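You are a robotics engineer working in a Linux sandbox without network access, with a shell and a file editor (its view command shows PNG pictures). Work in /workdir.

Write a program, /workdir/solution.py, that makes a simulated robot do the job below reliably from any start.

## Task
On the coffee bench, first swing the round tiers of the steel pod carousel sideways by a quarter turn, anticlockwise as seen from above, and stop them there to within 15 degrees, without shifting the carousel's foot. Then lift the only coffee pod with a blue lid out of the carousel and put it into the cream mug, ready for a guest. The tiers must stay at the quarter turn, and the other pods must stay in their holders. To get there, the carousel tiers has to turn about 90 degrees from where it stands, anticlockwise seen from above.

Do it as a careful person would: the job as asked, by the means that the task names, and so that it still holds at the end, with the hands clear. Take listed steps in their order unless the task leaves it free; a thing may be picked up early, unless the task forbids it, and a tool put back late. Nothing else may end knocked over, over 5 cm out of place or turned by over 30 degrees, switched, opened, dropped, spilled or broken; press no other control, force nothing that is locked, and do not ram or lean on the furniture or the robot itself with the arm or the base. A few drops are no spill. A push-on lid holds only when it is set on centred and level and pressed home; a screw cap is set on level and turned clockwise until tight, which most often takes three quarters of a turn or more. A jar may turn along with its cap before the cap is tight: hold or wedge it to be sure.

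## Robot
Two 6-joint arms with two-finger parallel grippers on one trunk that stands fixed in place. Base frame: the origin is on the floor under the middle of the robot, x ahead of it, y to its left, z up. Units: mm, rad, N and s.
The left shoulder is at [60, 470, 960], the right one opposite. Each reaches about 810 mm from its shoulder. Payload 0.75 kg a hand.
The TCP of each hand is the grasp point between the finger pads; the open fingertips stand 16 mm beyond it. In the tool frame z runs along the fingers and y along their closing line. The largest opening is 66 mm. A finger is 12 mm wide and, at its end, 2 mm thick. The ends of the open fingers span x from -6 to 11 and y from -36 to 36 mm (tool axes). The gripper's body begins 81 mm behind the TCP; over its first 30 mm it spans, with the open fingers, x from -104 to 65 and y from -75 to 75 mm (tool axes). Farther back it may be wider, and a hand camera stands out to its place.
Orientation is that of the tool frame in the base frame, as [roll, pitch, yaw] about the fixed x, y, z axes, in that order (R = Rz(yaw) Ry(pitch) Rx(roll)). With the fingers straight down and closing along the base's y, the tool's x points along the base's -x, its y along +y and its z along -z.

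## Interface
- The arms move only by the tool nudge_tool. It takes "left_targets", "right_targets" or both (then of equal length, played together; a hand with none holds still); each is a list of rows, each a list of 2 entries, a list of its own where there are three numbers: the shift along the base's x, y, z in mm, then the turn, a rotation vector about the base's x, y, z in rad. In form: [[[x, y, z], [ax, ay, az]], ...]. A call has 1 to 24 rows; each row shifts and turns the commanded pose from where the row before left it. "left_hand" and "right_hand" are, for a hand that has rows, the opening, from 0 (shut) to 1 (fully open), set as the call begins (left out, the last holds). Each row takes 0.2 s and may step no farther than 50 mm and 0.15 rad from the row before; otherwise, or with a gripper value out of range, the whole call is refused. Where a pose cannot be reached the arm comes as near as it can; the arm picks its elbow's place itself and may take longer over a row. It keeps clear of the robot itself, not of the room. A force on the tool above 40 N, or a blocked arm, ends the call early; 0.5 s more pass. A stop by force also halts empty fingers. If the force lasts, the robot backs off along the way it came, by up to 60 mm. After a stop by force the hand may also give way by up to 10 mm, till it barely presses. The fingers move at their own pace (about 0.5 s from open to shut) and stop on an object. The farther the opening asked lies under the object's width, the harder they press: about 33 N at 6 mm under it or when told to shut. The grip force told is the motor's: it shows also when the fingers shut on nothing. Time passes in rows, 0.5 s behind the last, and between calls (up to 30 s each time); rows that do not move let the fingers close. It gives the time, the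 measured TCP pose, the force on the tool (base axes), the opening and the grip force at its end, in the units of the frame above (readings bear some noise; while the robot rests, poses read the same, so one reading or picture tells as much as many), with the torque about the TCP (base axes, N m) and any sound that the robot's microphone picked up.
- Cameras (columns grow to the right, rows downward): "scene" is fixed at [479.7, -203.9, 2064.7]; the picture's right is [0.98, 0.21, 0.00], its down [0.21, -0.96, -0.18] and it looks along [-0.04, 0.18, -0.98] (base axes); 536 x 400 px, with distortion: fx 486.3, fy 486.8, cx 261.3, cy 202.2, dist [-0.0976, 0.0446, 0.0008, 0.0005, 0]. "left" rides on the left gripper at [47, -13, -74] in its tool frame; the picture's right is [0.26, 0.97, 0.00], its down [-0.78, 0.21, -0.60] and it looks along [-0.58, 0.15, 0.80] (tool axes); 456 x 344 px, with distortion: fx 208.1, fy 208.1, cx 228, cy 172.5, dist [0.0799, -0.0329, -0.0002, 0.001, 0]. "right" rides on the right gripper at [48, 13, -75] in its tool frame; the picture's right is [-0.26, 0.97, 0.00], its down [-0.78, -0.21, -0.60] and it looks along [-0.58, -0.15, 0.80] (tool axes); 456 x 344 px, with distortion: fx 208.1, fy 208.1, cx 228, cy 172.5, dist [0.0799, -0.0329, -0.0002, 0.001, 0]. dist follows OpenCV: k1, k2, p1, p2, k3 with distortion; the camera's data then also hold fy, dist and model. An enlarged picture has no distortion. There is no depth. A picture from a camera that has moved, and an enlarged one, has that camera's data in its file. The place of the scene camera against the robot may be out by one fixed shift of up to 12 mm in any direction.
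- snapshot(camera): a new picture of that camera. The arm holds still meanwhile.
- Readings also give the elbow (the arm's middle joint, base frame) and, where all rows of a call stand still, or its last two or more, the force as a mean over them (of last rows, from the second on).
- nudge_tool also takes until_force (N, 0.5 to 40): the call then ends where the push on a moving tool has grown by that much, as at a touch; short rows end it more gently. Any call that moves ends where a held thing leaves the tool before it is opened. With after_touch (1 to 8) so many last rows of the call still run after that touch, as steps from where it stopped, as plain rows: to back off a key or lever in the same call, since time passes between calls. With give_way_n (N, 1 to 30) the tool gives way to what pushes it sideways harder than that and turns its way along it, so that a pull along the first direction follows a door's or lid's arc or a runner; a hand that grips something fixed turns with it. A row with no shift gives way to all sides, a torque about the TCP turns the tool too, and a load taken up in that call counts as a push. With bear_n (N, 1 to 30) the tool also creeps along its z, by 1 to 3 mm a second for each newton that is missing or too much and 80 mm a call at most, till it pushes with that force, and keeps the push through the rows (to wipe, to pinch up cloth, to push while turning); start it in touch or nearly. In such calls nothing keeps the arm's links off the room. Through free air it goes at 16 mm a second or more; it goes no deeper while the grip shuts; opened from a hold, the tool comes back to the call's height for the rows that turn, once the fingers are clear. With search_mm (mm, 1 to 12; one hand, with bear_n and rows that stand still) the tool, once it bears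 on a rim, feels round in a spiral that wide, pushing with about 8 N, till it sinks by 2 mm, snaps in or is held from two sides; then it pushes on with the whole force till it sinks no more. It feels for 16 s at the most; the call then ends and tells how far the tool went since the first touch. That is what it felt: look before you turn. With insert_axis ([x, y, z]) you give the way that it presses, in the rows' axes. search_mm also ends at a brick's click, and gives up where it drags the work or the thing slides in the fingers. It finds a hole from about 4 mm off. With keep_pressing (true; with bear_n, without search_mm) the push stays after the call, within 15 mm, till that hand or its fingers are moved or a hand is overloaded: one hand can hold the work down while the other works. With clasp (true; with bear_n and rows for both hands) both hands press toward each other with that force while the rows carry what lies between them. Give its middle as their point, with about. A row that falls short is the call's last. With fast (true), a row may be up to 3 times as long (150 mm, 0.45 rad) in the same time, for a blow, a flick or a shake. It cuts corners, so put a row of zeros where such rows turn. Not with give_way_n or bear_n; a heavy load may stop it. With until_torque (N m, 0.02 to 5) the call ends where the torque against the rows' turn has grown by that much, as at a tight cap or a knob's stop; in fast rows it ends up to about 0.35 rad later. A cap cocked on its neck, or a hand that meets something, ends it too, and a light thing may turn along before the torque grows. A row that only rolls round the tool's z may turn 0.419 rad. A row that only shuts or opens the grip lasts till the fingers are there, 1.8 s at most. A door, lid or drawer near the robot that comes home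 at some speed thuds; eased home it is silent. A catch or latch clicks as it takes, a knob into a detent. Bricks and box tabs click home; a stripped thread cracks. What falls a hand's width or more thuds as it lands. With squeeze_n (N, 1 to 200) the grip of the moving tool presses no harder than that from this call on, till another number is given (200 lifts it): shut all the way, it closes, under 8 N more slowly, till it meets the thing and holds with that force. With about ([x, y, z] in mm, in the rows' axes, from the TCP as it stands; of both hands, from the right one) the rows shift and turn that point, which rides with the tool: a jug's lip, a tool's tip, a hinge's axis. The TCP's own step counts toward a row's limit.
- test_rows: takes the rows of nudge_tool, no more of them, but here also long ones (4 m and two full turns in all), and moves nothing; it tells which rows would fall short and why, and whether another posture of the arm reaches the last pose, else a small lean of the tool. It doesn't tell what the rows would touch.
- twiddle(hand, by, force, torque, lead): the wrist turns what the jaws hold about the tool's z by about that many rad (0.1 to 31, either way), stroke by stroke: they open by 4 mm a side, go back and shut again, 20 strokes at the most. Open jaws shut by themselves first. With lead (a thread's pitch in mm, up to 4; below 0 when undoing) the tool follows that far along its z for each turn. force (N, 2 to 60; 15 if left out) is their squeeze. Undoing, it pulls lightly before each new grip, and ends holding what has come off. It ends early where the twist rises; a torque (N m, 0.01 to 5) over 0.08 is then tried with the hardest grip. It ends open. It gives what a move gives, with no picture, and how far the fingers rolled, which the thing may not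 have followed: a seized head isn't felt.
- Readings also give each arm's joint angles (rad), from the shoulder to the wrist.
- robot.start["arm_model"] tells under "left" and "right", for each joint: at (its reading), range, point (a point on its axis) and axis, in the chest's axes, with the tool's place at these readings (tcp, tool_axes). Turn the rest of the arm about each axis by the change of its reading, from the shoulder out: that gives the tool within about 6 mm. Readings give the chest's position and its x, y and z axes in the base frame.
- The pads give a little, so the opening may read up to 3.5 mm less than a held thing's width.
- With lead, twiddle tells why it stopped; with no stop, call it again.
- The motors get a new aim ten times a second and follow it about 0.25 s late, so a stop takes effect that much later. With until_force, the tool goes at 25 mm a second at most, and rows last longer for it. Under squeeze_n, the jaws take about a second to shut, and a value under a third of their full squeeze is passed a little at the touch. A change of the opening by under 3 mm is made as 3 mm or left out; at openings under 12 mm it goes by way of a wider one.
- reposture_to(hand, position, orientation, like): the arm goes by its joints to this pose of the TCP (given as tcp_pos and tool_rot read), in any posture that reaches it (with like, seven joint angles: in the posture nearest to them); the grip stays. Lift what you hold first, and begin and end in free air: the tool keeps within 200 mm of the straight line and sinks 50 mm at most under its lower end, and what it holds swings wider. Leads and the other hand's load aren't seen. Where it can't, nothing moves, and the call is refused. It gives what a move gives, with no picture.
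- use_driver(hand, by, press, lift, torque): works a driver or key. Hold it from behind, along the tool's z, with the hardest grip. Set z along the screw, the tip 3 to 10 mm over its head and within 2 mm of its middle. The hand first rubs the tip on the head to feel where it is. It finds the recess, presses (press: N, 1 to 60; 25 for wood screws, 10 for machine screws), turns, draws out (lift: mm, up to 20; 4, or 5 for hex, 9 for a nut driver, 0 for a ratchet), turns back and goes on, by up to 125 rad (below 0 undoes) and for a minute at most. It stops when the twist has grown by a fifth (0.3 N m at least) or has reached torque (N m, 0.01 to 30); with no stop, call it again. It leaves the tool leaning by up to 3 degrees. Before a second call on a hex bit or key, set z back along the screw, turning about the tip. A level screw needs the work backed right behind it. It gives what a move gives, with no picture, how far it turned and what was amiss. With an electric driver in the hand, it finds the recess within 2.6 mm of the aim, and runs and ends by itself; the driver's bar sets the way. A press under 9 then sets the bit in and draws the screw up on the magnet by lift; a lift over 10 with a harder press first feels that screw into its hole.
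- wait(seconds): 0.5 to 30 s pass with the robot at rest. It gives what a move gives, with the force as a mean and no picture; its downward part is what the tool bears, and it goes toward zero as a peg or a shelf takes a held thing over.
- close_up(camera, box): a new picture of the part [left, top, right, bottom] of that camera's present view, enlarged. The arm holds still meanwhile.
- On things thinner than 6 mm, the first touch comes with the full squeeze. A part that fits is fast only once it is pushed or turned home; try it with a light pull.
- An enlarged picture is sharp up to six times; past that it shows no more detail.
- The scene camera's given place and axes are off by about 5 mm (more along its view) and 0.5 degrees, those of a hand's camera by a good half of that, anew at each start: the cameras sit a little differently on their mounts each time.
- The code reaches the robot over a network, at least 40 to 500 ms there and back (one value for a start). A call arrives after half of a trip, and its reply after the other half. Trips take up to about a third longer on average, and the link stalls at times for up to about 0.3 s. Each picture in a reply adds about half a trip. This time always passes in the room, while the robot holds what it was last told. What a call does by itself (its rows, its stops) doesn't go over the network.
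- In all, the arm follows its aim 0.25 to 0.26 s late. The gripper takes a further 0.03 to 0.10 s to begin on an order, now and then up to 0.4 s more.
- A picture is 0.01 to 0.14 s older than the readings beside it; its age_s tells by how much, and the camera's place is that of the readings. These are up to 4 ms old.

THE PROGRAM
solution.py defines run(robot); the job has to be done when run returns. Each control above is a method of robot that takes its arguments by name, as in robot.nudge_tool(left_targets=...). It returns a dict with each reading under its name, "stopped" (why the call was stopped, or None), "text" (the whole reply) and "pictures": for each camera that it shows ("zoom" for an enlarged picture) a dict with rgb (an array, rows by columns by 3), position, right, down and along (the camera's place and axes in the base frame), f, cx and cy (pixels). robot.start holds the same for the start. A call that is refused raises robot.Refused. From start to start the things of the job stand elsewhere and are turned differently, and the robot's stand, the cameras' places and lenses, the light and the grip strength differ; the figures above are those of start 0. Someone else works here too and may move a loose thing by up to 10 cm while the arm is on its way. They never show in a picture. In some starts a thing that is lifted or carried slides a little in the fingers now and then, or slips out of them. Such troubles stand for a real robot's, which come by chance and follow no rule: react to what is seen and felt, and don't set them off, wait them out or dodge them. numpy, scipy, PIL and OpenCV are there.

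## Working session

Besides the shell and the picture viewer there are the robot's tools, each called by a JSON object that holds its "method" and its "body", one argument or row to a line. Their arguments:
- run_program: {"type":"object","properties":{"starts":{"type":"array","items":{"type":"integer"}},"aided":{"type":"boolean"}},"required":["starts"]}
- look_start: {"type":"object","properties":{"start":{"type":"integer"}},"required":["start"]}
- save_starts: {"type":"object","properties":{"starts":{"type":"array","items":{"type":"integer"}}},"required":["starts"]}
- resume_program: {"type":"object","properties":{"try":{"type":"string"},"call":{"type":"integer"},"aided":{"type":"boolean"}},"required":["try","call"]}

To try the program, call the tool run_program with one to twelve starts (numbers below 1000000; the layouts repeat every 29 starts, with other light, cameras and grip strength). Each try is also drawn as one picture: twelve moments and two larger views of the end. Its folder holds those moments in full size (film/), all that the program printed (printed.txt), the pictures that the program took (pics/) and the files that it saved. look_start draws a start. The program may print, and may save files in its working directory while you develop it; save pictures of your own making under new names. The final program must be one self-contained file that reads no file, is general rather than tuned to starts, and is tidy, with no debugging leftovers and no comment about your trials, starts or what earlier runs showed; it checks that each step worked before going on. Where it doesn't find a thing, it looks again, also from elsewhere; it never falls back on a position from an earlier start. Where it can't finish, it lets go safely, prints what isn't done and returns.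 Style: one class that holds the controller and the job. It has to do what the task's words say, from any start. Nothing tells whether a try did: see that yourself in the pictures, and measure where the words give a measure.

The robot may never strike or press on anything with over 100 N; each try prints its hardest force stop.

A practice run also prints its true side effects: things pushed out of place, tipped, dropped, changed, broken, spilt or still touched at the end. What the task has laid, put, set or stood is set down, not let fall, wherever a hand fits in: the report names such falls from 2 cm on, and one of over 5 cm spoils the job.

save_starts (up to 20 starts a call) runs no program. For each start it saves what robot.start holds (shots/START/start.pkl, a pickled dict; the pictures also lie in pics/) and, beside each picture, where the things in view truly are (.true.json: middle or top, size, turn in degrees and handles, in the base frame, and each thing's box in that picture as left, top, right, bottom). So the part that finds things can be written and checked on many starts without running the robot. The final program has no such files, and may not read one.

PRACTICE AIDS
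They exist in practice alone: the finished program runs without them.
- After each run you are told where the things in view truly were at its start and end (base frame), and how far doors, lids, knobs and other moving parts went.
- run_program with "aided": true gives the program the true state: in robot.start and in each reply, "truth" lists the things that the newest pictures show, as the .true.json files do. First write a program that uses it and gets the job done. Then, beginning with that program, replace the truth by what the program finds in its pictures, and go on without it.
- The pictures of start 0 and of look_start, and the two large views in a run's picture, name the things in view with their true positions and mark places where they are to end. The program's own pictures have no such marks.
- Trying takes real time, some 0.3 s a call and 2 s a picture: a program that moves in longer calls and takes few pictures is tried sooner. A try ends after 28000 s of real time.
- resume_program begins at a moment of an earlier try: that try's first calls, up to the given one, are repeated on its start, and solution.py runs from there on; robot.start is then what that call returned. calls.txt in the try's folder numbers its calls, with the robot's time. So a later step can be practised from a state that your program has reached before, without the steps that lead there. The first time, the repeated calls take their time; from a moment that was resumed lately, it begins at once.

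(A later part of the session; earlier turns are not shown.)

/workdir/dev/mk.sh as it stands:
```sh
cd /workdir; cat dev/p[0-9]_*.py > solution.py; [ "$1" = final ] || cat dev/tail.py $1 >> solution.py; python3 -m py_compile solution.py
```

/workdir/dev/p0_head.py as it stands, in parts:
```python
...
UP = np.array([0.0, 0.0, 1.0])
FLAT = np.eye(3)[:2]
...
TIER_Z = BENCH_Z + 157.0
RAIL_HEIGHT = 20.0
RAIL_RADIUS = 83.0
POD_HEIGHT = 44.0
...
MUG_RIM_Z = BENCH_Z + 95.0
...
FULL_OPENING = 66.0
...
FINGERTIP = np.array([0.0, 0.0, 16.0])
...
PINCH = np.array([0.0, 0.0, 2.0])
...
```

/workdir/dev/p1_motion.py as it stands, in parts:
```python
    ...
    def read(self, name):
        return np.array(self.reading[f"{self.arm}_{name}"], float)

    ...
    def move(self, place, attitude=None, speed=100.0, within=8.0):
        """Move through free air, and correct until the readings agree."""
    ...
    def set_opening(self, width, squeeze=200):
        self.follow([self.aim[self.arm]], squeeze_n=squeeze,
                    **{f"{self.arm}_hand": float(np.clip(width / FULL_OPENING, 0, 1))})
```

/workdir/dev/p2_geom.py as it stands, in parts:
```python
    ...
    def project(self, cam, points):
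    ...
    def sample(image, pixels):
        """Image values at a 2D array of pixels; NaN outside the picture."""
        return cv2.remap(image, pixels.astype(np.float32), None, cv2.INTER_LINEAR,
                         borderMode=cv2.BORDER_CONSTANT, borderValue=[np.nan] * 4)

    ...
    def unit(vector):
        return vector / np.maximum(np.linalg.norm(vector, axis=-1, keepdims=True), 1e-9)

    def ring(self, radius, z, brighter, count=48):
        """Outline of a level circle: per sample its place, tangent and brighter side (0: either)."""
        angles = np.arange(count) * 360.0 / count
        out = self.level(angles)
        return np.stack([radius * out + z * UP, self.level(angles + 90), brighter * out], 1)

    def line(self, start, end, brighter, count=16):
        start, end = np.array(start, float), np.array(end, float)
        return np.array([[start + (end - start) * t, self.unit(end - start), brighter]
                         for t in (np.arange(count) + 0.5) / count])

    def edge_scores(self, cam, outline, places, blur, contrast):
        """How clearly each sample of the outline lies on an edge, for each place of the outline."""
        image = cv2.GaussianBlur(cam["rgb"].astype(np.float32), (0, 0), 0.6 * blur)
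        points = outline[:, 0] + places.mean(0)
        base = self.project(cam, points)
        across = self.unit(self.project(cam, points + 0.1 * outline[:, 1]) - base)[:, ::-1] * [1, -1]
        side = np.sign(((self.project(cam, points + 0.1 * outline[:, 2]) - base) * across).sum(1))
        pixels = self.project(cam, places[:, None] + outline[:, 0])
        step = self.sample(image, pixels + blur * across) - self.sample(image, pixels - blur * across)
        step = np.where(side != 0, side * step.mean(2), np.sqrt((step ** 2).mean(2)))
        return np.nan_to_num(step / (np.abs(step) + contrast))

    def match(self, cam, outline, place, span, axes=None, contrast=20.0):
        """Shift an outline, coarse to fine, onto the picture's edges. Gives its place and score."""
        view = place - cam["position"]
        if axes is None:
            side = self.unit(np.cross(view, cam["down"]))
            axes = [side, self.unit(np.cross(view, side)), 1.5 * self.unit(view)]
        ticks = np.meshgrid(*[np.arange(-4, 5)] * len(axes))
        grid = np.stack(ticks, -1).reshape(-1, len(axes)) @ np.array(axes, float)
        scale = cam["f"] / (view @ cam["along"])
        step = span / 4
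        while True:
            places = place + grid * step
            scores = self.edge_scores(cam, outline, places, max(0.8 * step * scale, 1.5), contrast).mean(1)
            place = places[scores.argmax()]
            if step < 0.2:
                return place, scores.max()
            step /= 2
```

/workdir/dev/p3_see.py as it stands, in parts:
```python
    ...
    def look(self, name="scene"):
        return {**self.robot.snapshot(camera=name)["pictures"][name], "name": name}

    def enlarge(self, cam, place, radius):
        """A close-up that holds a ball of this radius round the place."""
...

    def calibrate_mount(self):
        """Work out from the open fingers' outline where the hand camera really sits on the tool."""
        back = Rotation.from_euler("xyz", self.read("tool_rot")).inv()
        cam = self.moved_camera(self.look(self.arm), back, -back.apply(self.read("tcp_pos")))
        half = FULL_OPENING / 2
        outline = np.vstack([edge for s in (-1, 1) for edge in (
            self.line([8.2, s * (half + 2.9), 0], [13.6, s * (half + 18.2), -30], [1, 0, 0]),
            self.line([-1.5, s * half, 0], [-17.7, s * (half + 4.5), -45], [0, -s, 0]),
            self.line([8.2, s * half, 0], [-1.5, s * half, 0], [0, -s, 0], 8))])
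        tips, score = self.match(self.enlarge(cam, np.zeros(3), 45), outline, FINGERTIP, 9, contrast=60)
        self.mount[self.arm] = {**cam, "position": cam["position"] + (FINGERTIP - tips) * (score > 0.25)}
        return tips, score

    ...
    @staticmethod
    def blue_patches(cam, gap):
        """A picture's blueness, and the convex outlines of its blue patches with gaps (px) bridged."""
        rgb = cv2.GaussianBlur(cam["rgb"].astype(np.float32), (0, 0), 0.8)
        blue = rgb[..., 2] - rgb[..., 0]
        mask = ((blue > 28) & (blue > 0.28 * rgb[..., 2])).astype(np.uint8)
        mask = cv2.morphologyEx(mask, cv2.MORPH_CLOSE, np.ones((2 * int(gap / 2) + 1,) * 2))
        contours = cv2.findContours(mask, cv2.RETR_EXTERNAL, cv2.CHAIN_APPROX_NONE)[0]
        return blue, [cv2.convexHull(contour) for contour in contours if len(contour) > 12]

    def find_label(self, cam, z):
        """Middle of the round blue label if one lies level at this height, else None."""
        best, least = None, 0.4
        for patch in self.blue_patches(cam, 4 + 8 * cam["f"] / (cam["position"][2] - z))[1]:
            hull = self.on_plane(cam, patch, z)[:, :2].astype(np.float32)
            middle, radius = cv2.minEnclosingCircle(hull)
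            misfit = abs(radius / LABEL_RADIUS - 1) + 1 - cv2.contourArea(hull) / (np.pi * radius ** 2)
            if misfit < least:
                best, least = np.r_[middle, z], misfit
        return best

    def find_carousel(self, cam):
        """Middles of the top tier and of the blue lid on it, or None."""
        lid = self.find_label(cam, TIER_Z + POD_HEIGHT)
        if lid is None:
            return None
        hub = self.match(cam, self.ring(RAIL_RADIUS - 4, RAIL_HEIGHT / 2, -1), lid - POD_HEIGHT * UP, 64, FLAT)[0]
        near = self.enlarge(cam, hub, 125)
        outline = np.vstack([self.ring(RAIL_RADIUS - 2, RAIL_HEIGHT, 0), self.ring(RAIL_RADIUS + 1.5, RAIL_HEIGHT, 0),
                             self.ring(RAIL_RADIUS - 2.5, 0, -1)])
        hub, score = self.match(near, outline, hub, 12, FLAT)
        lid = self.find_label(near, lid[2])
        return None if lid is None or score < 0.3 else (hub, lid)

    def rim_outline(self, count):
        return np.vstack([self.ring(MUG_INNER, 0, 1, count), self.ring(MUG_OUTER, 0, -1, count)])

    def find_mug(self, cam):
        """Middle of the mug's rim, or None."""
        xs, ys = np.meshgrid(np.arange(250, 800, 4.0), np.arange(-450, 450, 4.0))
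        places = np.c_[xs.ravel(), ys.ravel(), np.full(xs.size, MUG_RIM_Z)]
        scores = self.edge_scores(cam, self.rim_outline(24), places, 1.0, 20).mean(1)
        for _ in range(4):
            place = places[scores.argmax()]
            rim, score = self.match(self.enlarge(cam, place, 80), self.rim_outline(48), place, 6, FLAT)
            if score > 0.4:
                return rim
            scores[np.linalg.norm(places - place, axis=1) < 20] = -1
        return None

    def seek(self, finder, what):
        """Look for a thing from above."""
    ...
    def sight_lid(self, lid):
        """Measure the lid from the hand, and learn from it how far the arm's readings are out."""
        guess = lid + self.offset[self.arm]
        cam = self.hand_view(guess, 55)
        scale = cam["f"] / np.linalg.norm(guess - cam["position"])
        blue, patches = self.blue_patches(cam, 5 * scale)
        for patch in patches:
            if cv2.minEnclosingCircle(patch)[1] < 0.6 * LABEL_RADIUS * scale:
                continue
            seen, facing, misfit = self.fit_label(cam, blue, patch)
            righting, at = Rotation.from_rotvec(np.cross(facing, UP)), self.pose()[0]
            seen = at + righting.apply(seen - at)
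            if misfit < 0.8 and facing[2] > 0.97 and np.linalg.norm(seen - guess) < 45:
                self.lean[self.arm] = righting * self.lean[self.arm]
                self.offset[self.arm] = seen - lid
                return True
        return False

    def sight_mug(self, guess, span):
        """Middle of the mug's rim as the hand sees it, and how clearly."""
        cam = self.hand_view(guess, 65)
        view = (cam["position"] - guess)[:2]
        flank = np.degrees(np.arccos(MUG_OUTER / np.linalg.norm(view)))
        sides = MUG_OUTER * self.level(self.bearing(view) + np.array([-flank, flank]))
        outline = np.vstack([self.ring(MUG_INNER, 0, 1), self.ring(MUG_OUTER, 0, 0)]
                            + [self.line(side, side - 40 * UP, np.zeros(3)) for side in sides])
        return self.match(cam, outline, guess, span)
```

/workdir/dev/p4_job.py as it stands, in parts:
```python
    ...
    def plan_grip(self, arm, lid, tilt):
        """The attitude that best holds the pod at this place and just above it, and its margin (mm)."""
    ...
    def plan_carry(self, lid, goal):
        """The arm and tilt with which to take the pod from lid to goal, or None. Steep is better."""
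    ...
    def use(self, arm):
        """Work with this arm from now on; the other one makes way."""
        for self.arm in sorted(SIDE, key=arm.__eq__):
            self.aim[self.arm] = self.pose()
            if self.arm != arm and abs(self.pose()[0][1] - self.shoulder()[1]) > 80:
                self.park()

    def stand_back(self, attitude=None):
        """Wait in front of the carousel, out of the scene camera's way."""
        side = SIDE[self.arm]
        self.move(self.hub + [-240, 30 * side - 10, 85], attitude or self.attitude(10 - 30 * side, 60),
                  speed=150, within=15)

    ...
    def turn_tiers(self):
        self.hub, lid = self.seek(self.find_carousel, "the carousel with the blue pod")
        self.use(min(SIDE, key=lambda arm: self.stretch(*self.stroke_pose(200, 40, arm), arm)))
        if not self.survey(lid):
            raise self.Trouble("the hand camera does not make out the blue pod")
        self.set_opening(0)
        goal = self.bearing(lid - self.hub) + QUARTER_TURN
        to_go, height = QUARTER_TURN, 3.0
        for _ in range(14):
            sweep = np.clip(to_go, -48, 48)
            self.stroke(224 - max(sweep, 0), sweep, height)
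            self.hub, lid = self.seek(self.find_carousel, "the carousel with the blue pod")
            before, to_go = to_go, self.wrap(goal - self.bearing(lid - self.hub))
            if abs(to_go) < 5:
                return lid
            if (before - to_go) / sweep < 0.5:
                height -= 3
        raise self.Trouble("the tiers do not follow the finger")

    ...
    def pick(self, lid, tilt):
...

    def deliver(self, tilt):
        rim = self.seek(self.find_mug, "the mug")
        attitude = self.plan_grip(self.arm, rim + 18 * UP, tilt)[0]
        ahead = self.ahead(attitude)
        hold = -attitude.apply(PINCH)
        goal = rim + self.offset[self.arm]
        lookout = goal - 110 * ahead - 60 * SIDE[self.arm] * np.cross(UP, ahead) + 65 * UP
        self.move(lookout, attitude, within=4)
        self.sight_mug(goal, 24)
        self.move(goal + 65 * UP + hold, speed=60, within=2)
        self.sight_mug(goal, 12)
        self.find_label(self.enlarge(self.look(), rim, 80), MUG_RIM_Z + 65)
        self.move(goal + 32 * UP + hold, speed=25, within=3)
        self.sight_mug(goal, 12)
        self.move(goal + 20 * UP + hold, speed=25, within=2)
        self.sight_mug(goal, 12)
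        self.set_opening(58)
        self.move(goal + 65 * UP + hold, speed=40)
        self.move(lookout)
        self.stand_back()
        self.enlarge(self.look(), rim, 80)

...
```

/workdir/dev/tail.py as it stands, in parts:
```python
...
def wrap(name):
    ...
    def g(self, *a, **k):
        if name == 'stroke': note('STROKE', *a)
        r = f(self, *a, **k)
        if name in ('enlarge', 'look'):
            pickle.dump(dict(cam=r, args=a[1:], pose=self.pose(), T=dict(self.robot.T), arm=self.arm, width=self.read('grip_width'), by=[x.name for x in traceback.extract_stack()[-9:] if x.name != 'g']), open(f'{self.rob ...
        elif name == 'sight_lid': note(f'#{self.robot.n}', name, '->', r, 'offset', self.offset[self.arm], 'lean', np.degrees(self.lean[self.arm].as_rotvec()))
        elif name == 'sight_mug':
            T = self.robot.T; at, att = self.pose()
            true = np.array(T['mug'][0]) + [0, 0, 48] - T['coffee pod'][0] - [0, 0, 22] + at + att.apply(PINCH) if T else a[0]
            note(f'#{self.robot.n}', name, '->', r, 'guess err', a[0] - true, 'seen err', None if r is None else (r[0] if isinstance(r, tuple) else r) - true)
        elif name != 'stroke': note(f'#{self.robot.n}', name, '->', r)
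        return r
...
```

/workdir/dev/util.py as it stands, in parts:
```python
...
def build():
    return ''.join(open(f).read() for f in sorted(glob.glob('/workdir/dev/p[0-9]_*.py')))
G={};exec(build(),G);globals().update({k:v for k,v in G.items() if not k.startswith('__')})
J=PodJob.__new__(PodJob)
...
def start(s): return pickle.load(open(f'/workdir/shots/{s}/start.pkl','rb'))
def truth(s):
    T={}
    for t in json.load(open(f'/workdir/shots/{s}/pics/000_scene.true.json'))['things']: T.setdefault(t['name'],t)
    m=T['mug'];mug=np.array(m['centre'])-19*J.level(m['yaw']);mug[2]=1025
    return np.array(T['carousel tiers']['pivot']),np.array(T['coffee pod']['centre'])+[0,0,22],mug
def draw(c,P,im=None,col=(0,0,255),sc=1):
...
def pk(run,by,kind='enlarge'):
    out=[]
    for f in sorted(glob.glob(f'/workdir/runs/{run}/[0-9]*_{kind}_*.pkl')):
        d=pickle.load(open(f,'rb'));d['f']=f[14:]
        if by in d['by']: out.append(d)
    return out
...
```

View /workdir/pics/t.png

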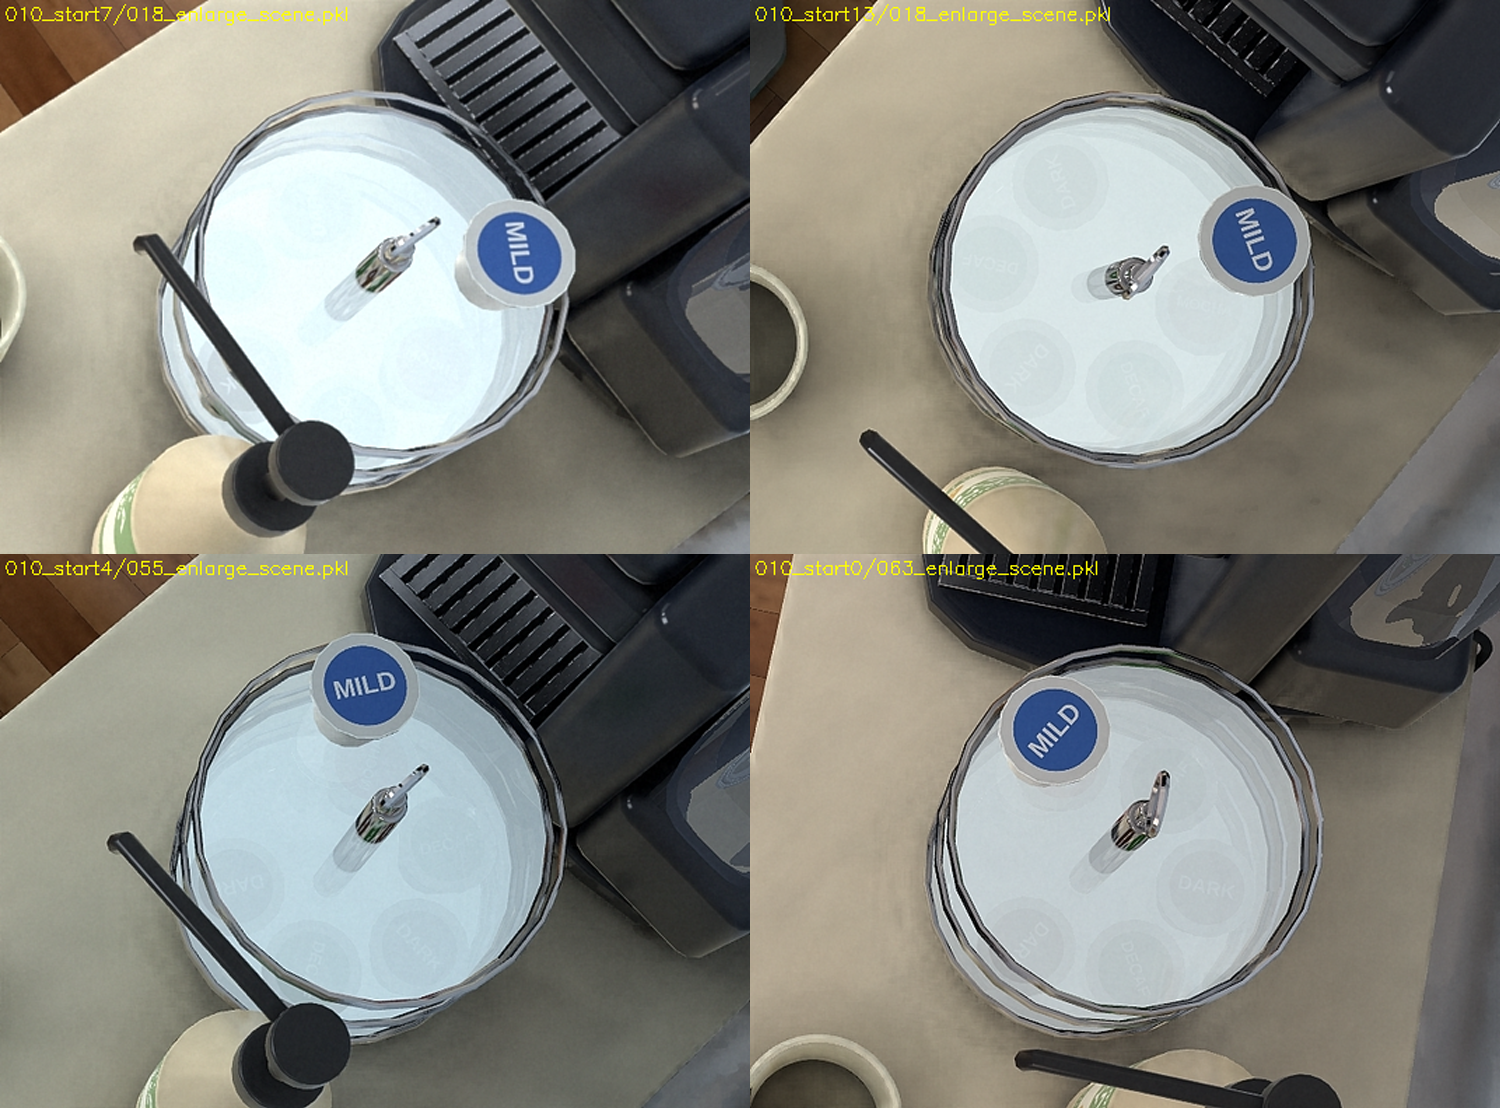

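```bash
cd /workdir && python3 - <<'EOF'
s=open('dev/p2_geom.py').read()
a=s.index("    def edge_scores")
s=s[:a]+'''    def edge_scores(self, cam, outline, places, blur, contrast):
        """How well the outline runs along the picture's edges, up to 1, at each of the places."""
        image = cv2.GaussianBlur(cam["rgb"].astype(np.float32), (0, 0), blur)
        slopes = [2.5 * blur * slope for slope in np.gradient(image, axis=(1, 0))]
        scores = []
        for some in np.array_split(places, len(places) // 2000 + 1):
            points = some[:, None] + outline[:, 0]
            pixels = self.project(cam, points)
            along = self.unit(self.project(cam, points + 0.1 * outline[:, 1]) - pixels)
            across = along[..., ::-1] * [1, -1]
            side = np.sign(((self.project(cam, points + 0.1 * outline[:, 2]) - pixels) * across).sum(2))
            du, dv = (self.sample(slope, pixels) for slope in slopes)
            step, stray = (du * way[..., :1] + dv * way[..., 1:] for way in (across, along))
            size, stray = (np.sqrt((change ** 2).mean(2)) for change in (step, stray))
            fit = np.where(side != 0, side * step.mean(2), size - stray) / (size + 2 * stray + contrast)
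            scores.append(np.nan_to_num(fit).mean(1))
        return np.concatenate(scores)

    def match(self, cam, outline, place, span, step, axes=None, contrast=20.0):
        """Shift an outline, coarse to fine, onto the picture's edges. Gives its place and score."""
        view = place - cam["position"]
        if axes is None:
            side = self.unit(np.cross(view, cam["down"]))
            axes = [side, self.unit(np.cross(view, side)), self.unit(view)]
        scale = cam["f"] / (view @ cam["along"])
        best = place[None]
        while True:
            ticks = np.meshgrid(*[np.arange(-span, span + step / 2, step)] * len(axes))
            places = (best[:, None] + np.stack(ticks, -1).reshape(-1, len(axes)) @ axes).reshape(-1, 3)
            places = np.unique(places.round(3), axis=0)
            scores = self.edge_scores(cam, outline, places, max(0.5 * step * scale, 1.0), contrast)
            best = places[np.argsort(-scores)[:20]]
            if step < 0.3:
                return best[0], scores.max()
            span, step = step, step / 2

'''
open('dev/p2_geom.py','w').write(s)
s=open('dev/p3_see.py').read()
s=s.replace("FINGERTIP, 9, contrast=60","FINGERTIP, 10, 2, contrast=60").replace("64, FLAT)","64, 8, FLAT)").replace("hub, 12, FLAT","hub, 12, 1, FLAT").replace("place, 6, FLAT","place, 6, 1, FLAT").replace("places, 1.0, 20).mean(1)","places, 0.6, 20)").replace("guess, span)\n\n","guess, span, span / 8, contrast=10)\n\n")
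open('dev/p3_see.py','w').write(s)
EOF
cat > /tmp/t1.py <<'EOF'
import sys,time;sys.path.insert(0,'/workdir/dev')
from util import *
o=np.vstack([J.ring(RAIL_RADIUS - 2, RAIL_HEIGHT, 0), J.ring(RAIL_RADIUS + 1.5, RAIL_HEIGHT, 0), J.ring(RAIL_RADIUS - 2.5, 0, -1)])
for s in (0,4,7,13):
    R=[]
    for d in pk(f'010_start{s}','find_carousel'):
        h,sc=J.match(d['cam'],o,d['args'][0],12,1,FLAT);l=J.find_label(d['cam'],1131)
        R.append('%s %.2f'%(np.round((l-h-np.array(d['T']['coffee pod'][0])+d['T']['carousel tiers'][0])[:2],1),sc))
    print(s,*R)
half=33
fo=np.vstack([edge for s in (-1, 1) for edge in (
            J.line([8.2, s * (half + 2.9), 0], [13.6, s * (half + 18.2), -30], [1, 0, 0]),
            J.line([-1.5, s * half, 0], [-17.7, s * (half + 4.5), -45], [0, -s, 0]),
            J.line([8.2, s * half, 0], [-1.5, s * half, 0], [0, -s, 0], 8))])
for d in pk('010_*','calibrate_mount'):
    t=time.time();print(d['f'],J.match(d['cam'],fo,FINGERTIP,10,2,contrast=60),round(time.time()-t,1))
xs, ys = np.meshgrid(np.arange(250, 800, 4.0), np.arange(-450, 450, 4.0))
places = np.c_[xs.ravel(), ys.ravel(), np.full(xs.size, MUG_RIM_Z)]
for s in range(20):
    cam=start(s)['pictures']['scene'];C,lid,mug=truth(s)
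    t=time.time();sc=J.edge_scores(cam,J.rim_outline(24),places,.6,20);t=time.time()-t
    near=np.linalg.norm(places-mug,axis=1)<25
    l=J.find_label(cam,1131);hub=J.match(cam, J.ring(RAIL_RADIUS - 4, RAIL_HEIGHT / 2, -1), l - POD_HEIGHT * UP, 64, 8, FLAT)[0]
    print(s,'%.2f %.2f t%.1f'%(sc[near].max(),sc[~near].max(),t),(l-hub-lid+C)[:2].round(1),end=' | ')
EOF
python3 /tmp/t1.py
```

```text
0 [0.3 0.5] 0.39 [1.1 0.5] 0.40 [0.4 0.5] 0.40 [1.7 0.6] 0.40 [1.5 0.7] 0.41 [2.  0.3] 0.43 [ 0.9 -0. ] 0.43
4 [-1.4 -0.5] 0.35 [-1.4 -0.5] 0.35 [-0.8 -0.4] 0.36 [-0.5 -0.5] 0.35 [-0.6 -0.5] 0.35 [-0.8  0.4] 0.35
7 [0.3 0.6] 0.31 [0.4 0.7] 0.31 [1.1 0.8] 0.32 [0.7 1.2] 0.32 [1.4 1.3] 0.31
13 [1.3 1.3] 0.36 [-1.6 -1.7] 0.37 [-1.9 -1.5] 0.38 [-2.7 -1.2] 0.39 [ 0.4 -2.8] 0.40 [-0.2 -2.2] 0.39
010_start0/007_enlarge_right.pkl (array([-0.37,  1.18, 19.69]), np.float64(0.35508917819391206)) 0.2
010_start13/007_enlarge_right.pkl (array([ 1.17,  0.06, 15.49]), np.float64(0.36527264174648416)) 0.2
010_start4/007_enlarge_left.pkl (array([-2.38, -3.49, 16.98]), np.float64(0.5609898696227693)) 0.2
010_start7/008_enlarge_left.pkl (array([ 4.02, -0.84, 11.12]), np.float64(0.5733399726877386)) 0.2
0 0.39 0.17 t0.3 [1.2 1.8] | 1 0.55 0.15 t0.3 [0.7 0.7] | 2 0.31 0.18 t0.3 [-1.5  1. ] | 3 0.28 0.15 t0.3 [-0.8  3.3] | 4 0.32 0.20 t0.3 [-0.7  1.5] | 5 0.31 0.17 t0.3 [-0.5  1.5] | 6 0.33 0.19 t0.3 [0.7 1.5] | 7 0.30 0.16 t0.3 [-0.7 -0.2] | 8 0.32 0.15 t0.3 [ 0. -0.] | 9 0.29 0.16 t0.3 [-1.3  0.5] | 10 0.21 0.15 t0.3 [1.5 1.5] | 11 0.26 0.14 t0.3 [-1.2  0.2] | 12 0.32 0.15 t0.3 [1.3 1.2] | 13 0.48 0.12 t0.3 [0.7 0.8] | 14 0.35 0.17 t0.3 [0.5 2. ] | 15 0.24 0.17 t0.3 [3.2 3. ] | 16 0.24 0.17 t0.3 [0.8 6.5] | 17 0.36 0.16 t0.3 [-2.  0.] | 18 0.30 0.15 t0.3 [-1.2  0.7] | 19 0.32 0.18 t0.3 [-1.  1.] |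 
```

```bash
cd /workdir && cat > /tmp/t2.py <<'EOF'
import sys,time;sys.path.insert(0,'/workdir/dev')
from util import *
rs=np.arange(76,88,.75)
print('      ',rs)
for s in (0,4,7,13):
    D=pk(f'010_start{s}','find_carousel')
    H=np.mean([J.find_label(d['cam'],1131)-np.array(d['T']['coffee pod'][0])+d['T']['carousel tiers'][0] for d in D],0);H[2]=TIER_Z
    for z,b in((20,0),(20,-1),(0,-1)):
        print(s,z,b,(100*np.array([np.mean([J.edge_scores(d['cam'],J.ring(r,z,b,96),H[None],1,20)[0] for d in D[::2]]) for r in rs])).astype(int))
EOF
python3 /tmp/t2.py
```

```text
       [76.   76.75 77.5  78.25 79.   79.75 80.5  81.25 82.   82.75 83.5  84.25 85.   85.75 86.5  87.25]
0 20 0 [20 22 21 18 18 22 31 41 47 41 43 44 32 23 20 15]
0 20 -1 [ 14  14  14  11   9   3   1   2  -8   2  29  35   9 -15 -12  -7]
0 0 -1 [  1   0   9  47  64  57  12   0   8  -9 -14 -14  -8  -8  -9  -2]
4 20 0 [19 17 16 18 23 35 45 46 41 38 42 34 24 20 16 10]
4 20 -1 [ 11  10   9   1  -7   0  17   3   0  23  28   4 -14 -15 -10  -1]
4 0 -1 [  4  15  45  58  53  20   4   8  -9 -21 -16   0   6   1  -1   0]
7 20 0 [22 24 23 23 26 32 37 39 36 30 33 31 25 16 11  9]
7 20 -1 [19 21 20 12  2  0  1 -4 -8 15 27 13 -3 -7 -5 -4]
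7 0 -1 [ 9 13 26 41 44 26  8  4  0 -7 -7 -2  3 -1 -3 -8]
13 20 0 [26 29 32 41 43 37 28 45 47 39 48 37 25 16 10  5]
13 20 -1 [ 20  12  19  35  35  27   5 -46 -47  21  50  23  -2  -8  -6  -1]
13 0 -1 [  4  10  37  61  63  26 -10  -9   6  13   8 -11 -20 -20  -7   7]
```

```bash
cd /workdir && python3 - <<'EOF'
s=open('dev/p0_head.py').read()
s=s.replace("RAIL_RADIUS = 83.0","RAIL_RADIUS = 82.4\nTIER_RADIUS = 78.8")
open('dev/p0_head.py','w').write(s)
s=open('dev/p3_see.py').read()
s=s.replace('''self.ring(RAIL_RADIUS - 4, RAIL_HEIGHT / 2, -1)''','''self.ring(TIER_RADIUS, RAIL_HEIGHT / 2, -1)''')
s=s.replace('''        outline = np.vstack([self.ring(RAIL_RADIUS - 2, RAIL_HEIGHT, 0), self.ring(RAIL_RADIUS + 1.5, RAIL_HEIGHT, 0),
                             self.ring(RAIL_RADIUS - 2.5, 0, -1)])
''','''        outline = np.vstack([self.ring(RAIL_RADIUS + wire, RAIL_HEIGHT, 0) for wire in (-1.3, 1.3)]
                            + [self.ring(TIER_RADIUS, 0, -1, 96)])
''').replace("score < 0.3 else","score < 0.22 else").replace("if score > 0.4:","if score > 0.33:")
s=s.replace("def blue_patches(cam, gap):","def blue_patches(cam, gap):")
a=s.index("        mask = ((blue > 28)"); b=s.index("    def find_label")
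s=s[:a]+'''        patches = []
        for saturation in (0.3, 0.42, 0.22):
            mask = ((blue > 100 * saturation) & (blue > saturation * rgb[..., 2])).astype(np.uint8)
            mask = cv2.morphologyEx(mask, cv2.MORPH_CLOSE, np.ones((2 * int(gap / 2) + 1,) * 2))
            contours = cv2.findContours(mask, cv2.RETR_EXTERNAL, cv2.CHAIN_APPROX_NONE)[0]
            patches += [cv2.convexHull(contour) for contour in contours if len(contour) > 12]
        return blue, patches

'''+s[b:]
s=s.replace("self.blue_patches(cam, 5 * scale)","self.blue_patches(cam, scale)")
s=s.replace("if misfit < least:","if misfit < least - 0.05:").replace("None, 0.4\n","None, 0.45\n")
open('dev/p3_see.py','w').write(s)
s=open('dev/p4_job.py').read()
a=s.index("    def deliver"); b=s.index("def run")
s=s[:a]+'''    def visit(self, rim, tilt):
        attitude = self.plan_grip(self.arm, rim + 18 * UP, tilt)[0]
        ahead = self.ahead(attitude)
        goal = rim + self.offset[self.arm]
        self.set_opening(FULL_OPENING)
        for back, up, span in ((110, 60, 28), (25, 42, 12)):
            self.move(goal - back * ahead + up * UP, attitude, within=5)
            if back > 100: self.calibrate_mount()
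            goal, score = self.sight_mug(goal, span)
        self.move(goal - 80 * ahead + 80 * UP)
        self.stand_back()
        return goal - rim

    def deliver(self, tilt, offset):
        rim = self.seek(self.find_mug, "the mug")
        attitude = self.plan_grip(self.arm, rim + 18 * UP, tilt)[0]
        ahead = self.ahead(attitude)
        hold = -attitude.apply(PINCH)
        goal = rim + offset
        self.move(goal - 80 * ahead + 80 * UP, attitude)
        self.move(goal + 62 * UP + hold, speed=60, within=3)
        self.enlarge(self.look(), rim, 80)
        self.move(goal + 32 * UP + hold, speed=25, within=3)
        self.sight_mug(goal, 12)
        self.move(goal + 20 * UP + hold, speed=25, within=2.5)
        self.set_opening(56)
        self.move(goal + 50 * UP + hold, speed=40)
        self.move(goal - 80 * ahead + 80 * UP)
        self.stand_back()
        self.enlarge(self.look(), rim, 80)

    def work(self):
        lid = self.turn_tiers()
        rim = self.seek(self.find_mug, "the mug")
        arm, tilt = self.plan_carry(lid, rim + 18 * UP)
        self.use(arm)
        offset = self.visit(rim, tilt)
        self.pick(lid, tilt)
        self.deliver(tilt, offset)


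'''+s[b:]
s=s.replace("QUARTER_TURN, 3.0","QUARTER_TURN, -1.0")
open('dev/p4_job.py','w').write(s)
s=open('dev/tail.py').read()
s=s.replace("""if T else a[0]""","""if T and 40 < self.read('grip_width') < 52 else a[0]""")
open('dev/tail.py','w').write(s)
EOF
sh dev/mk.sh
cat > dev/sum.sh <<'EOF'
# usage: sum.sh run pattern
for d in $(ls -d /workdir/runs/$1_start* | sort -V); do echo "== ${d##*/}"; grep -E "$2" $d/log.txt | sed 's/ *TRUE carousel tiers.*\], /T /; s/ 1087.0//; s/ 1131.0//; s/ *TRUE coffee pod/ P/; s/ *TRUE//' | cut -c1-${3:-140}; done
EOF
```

```text
(no output)
```

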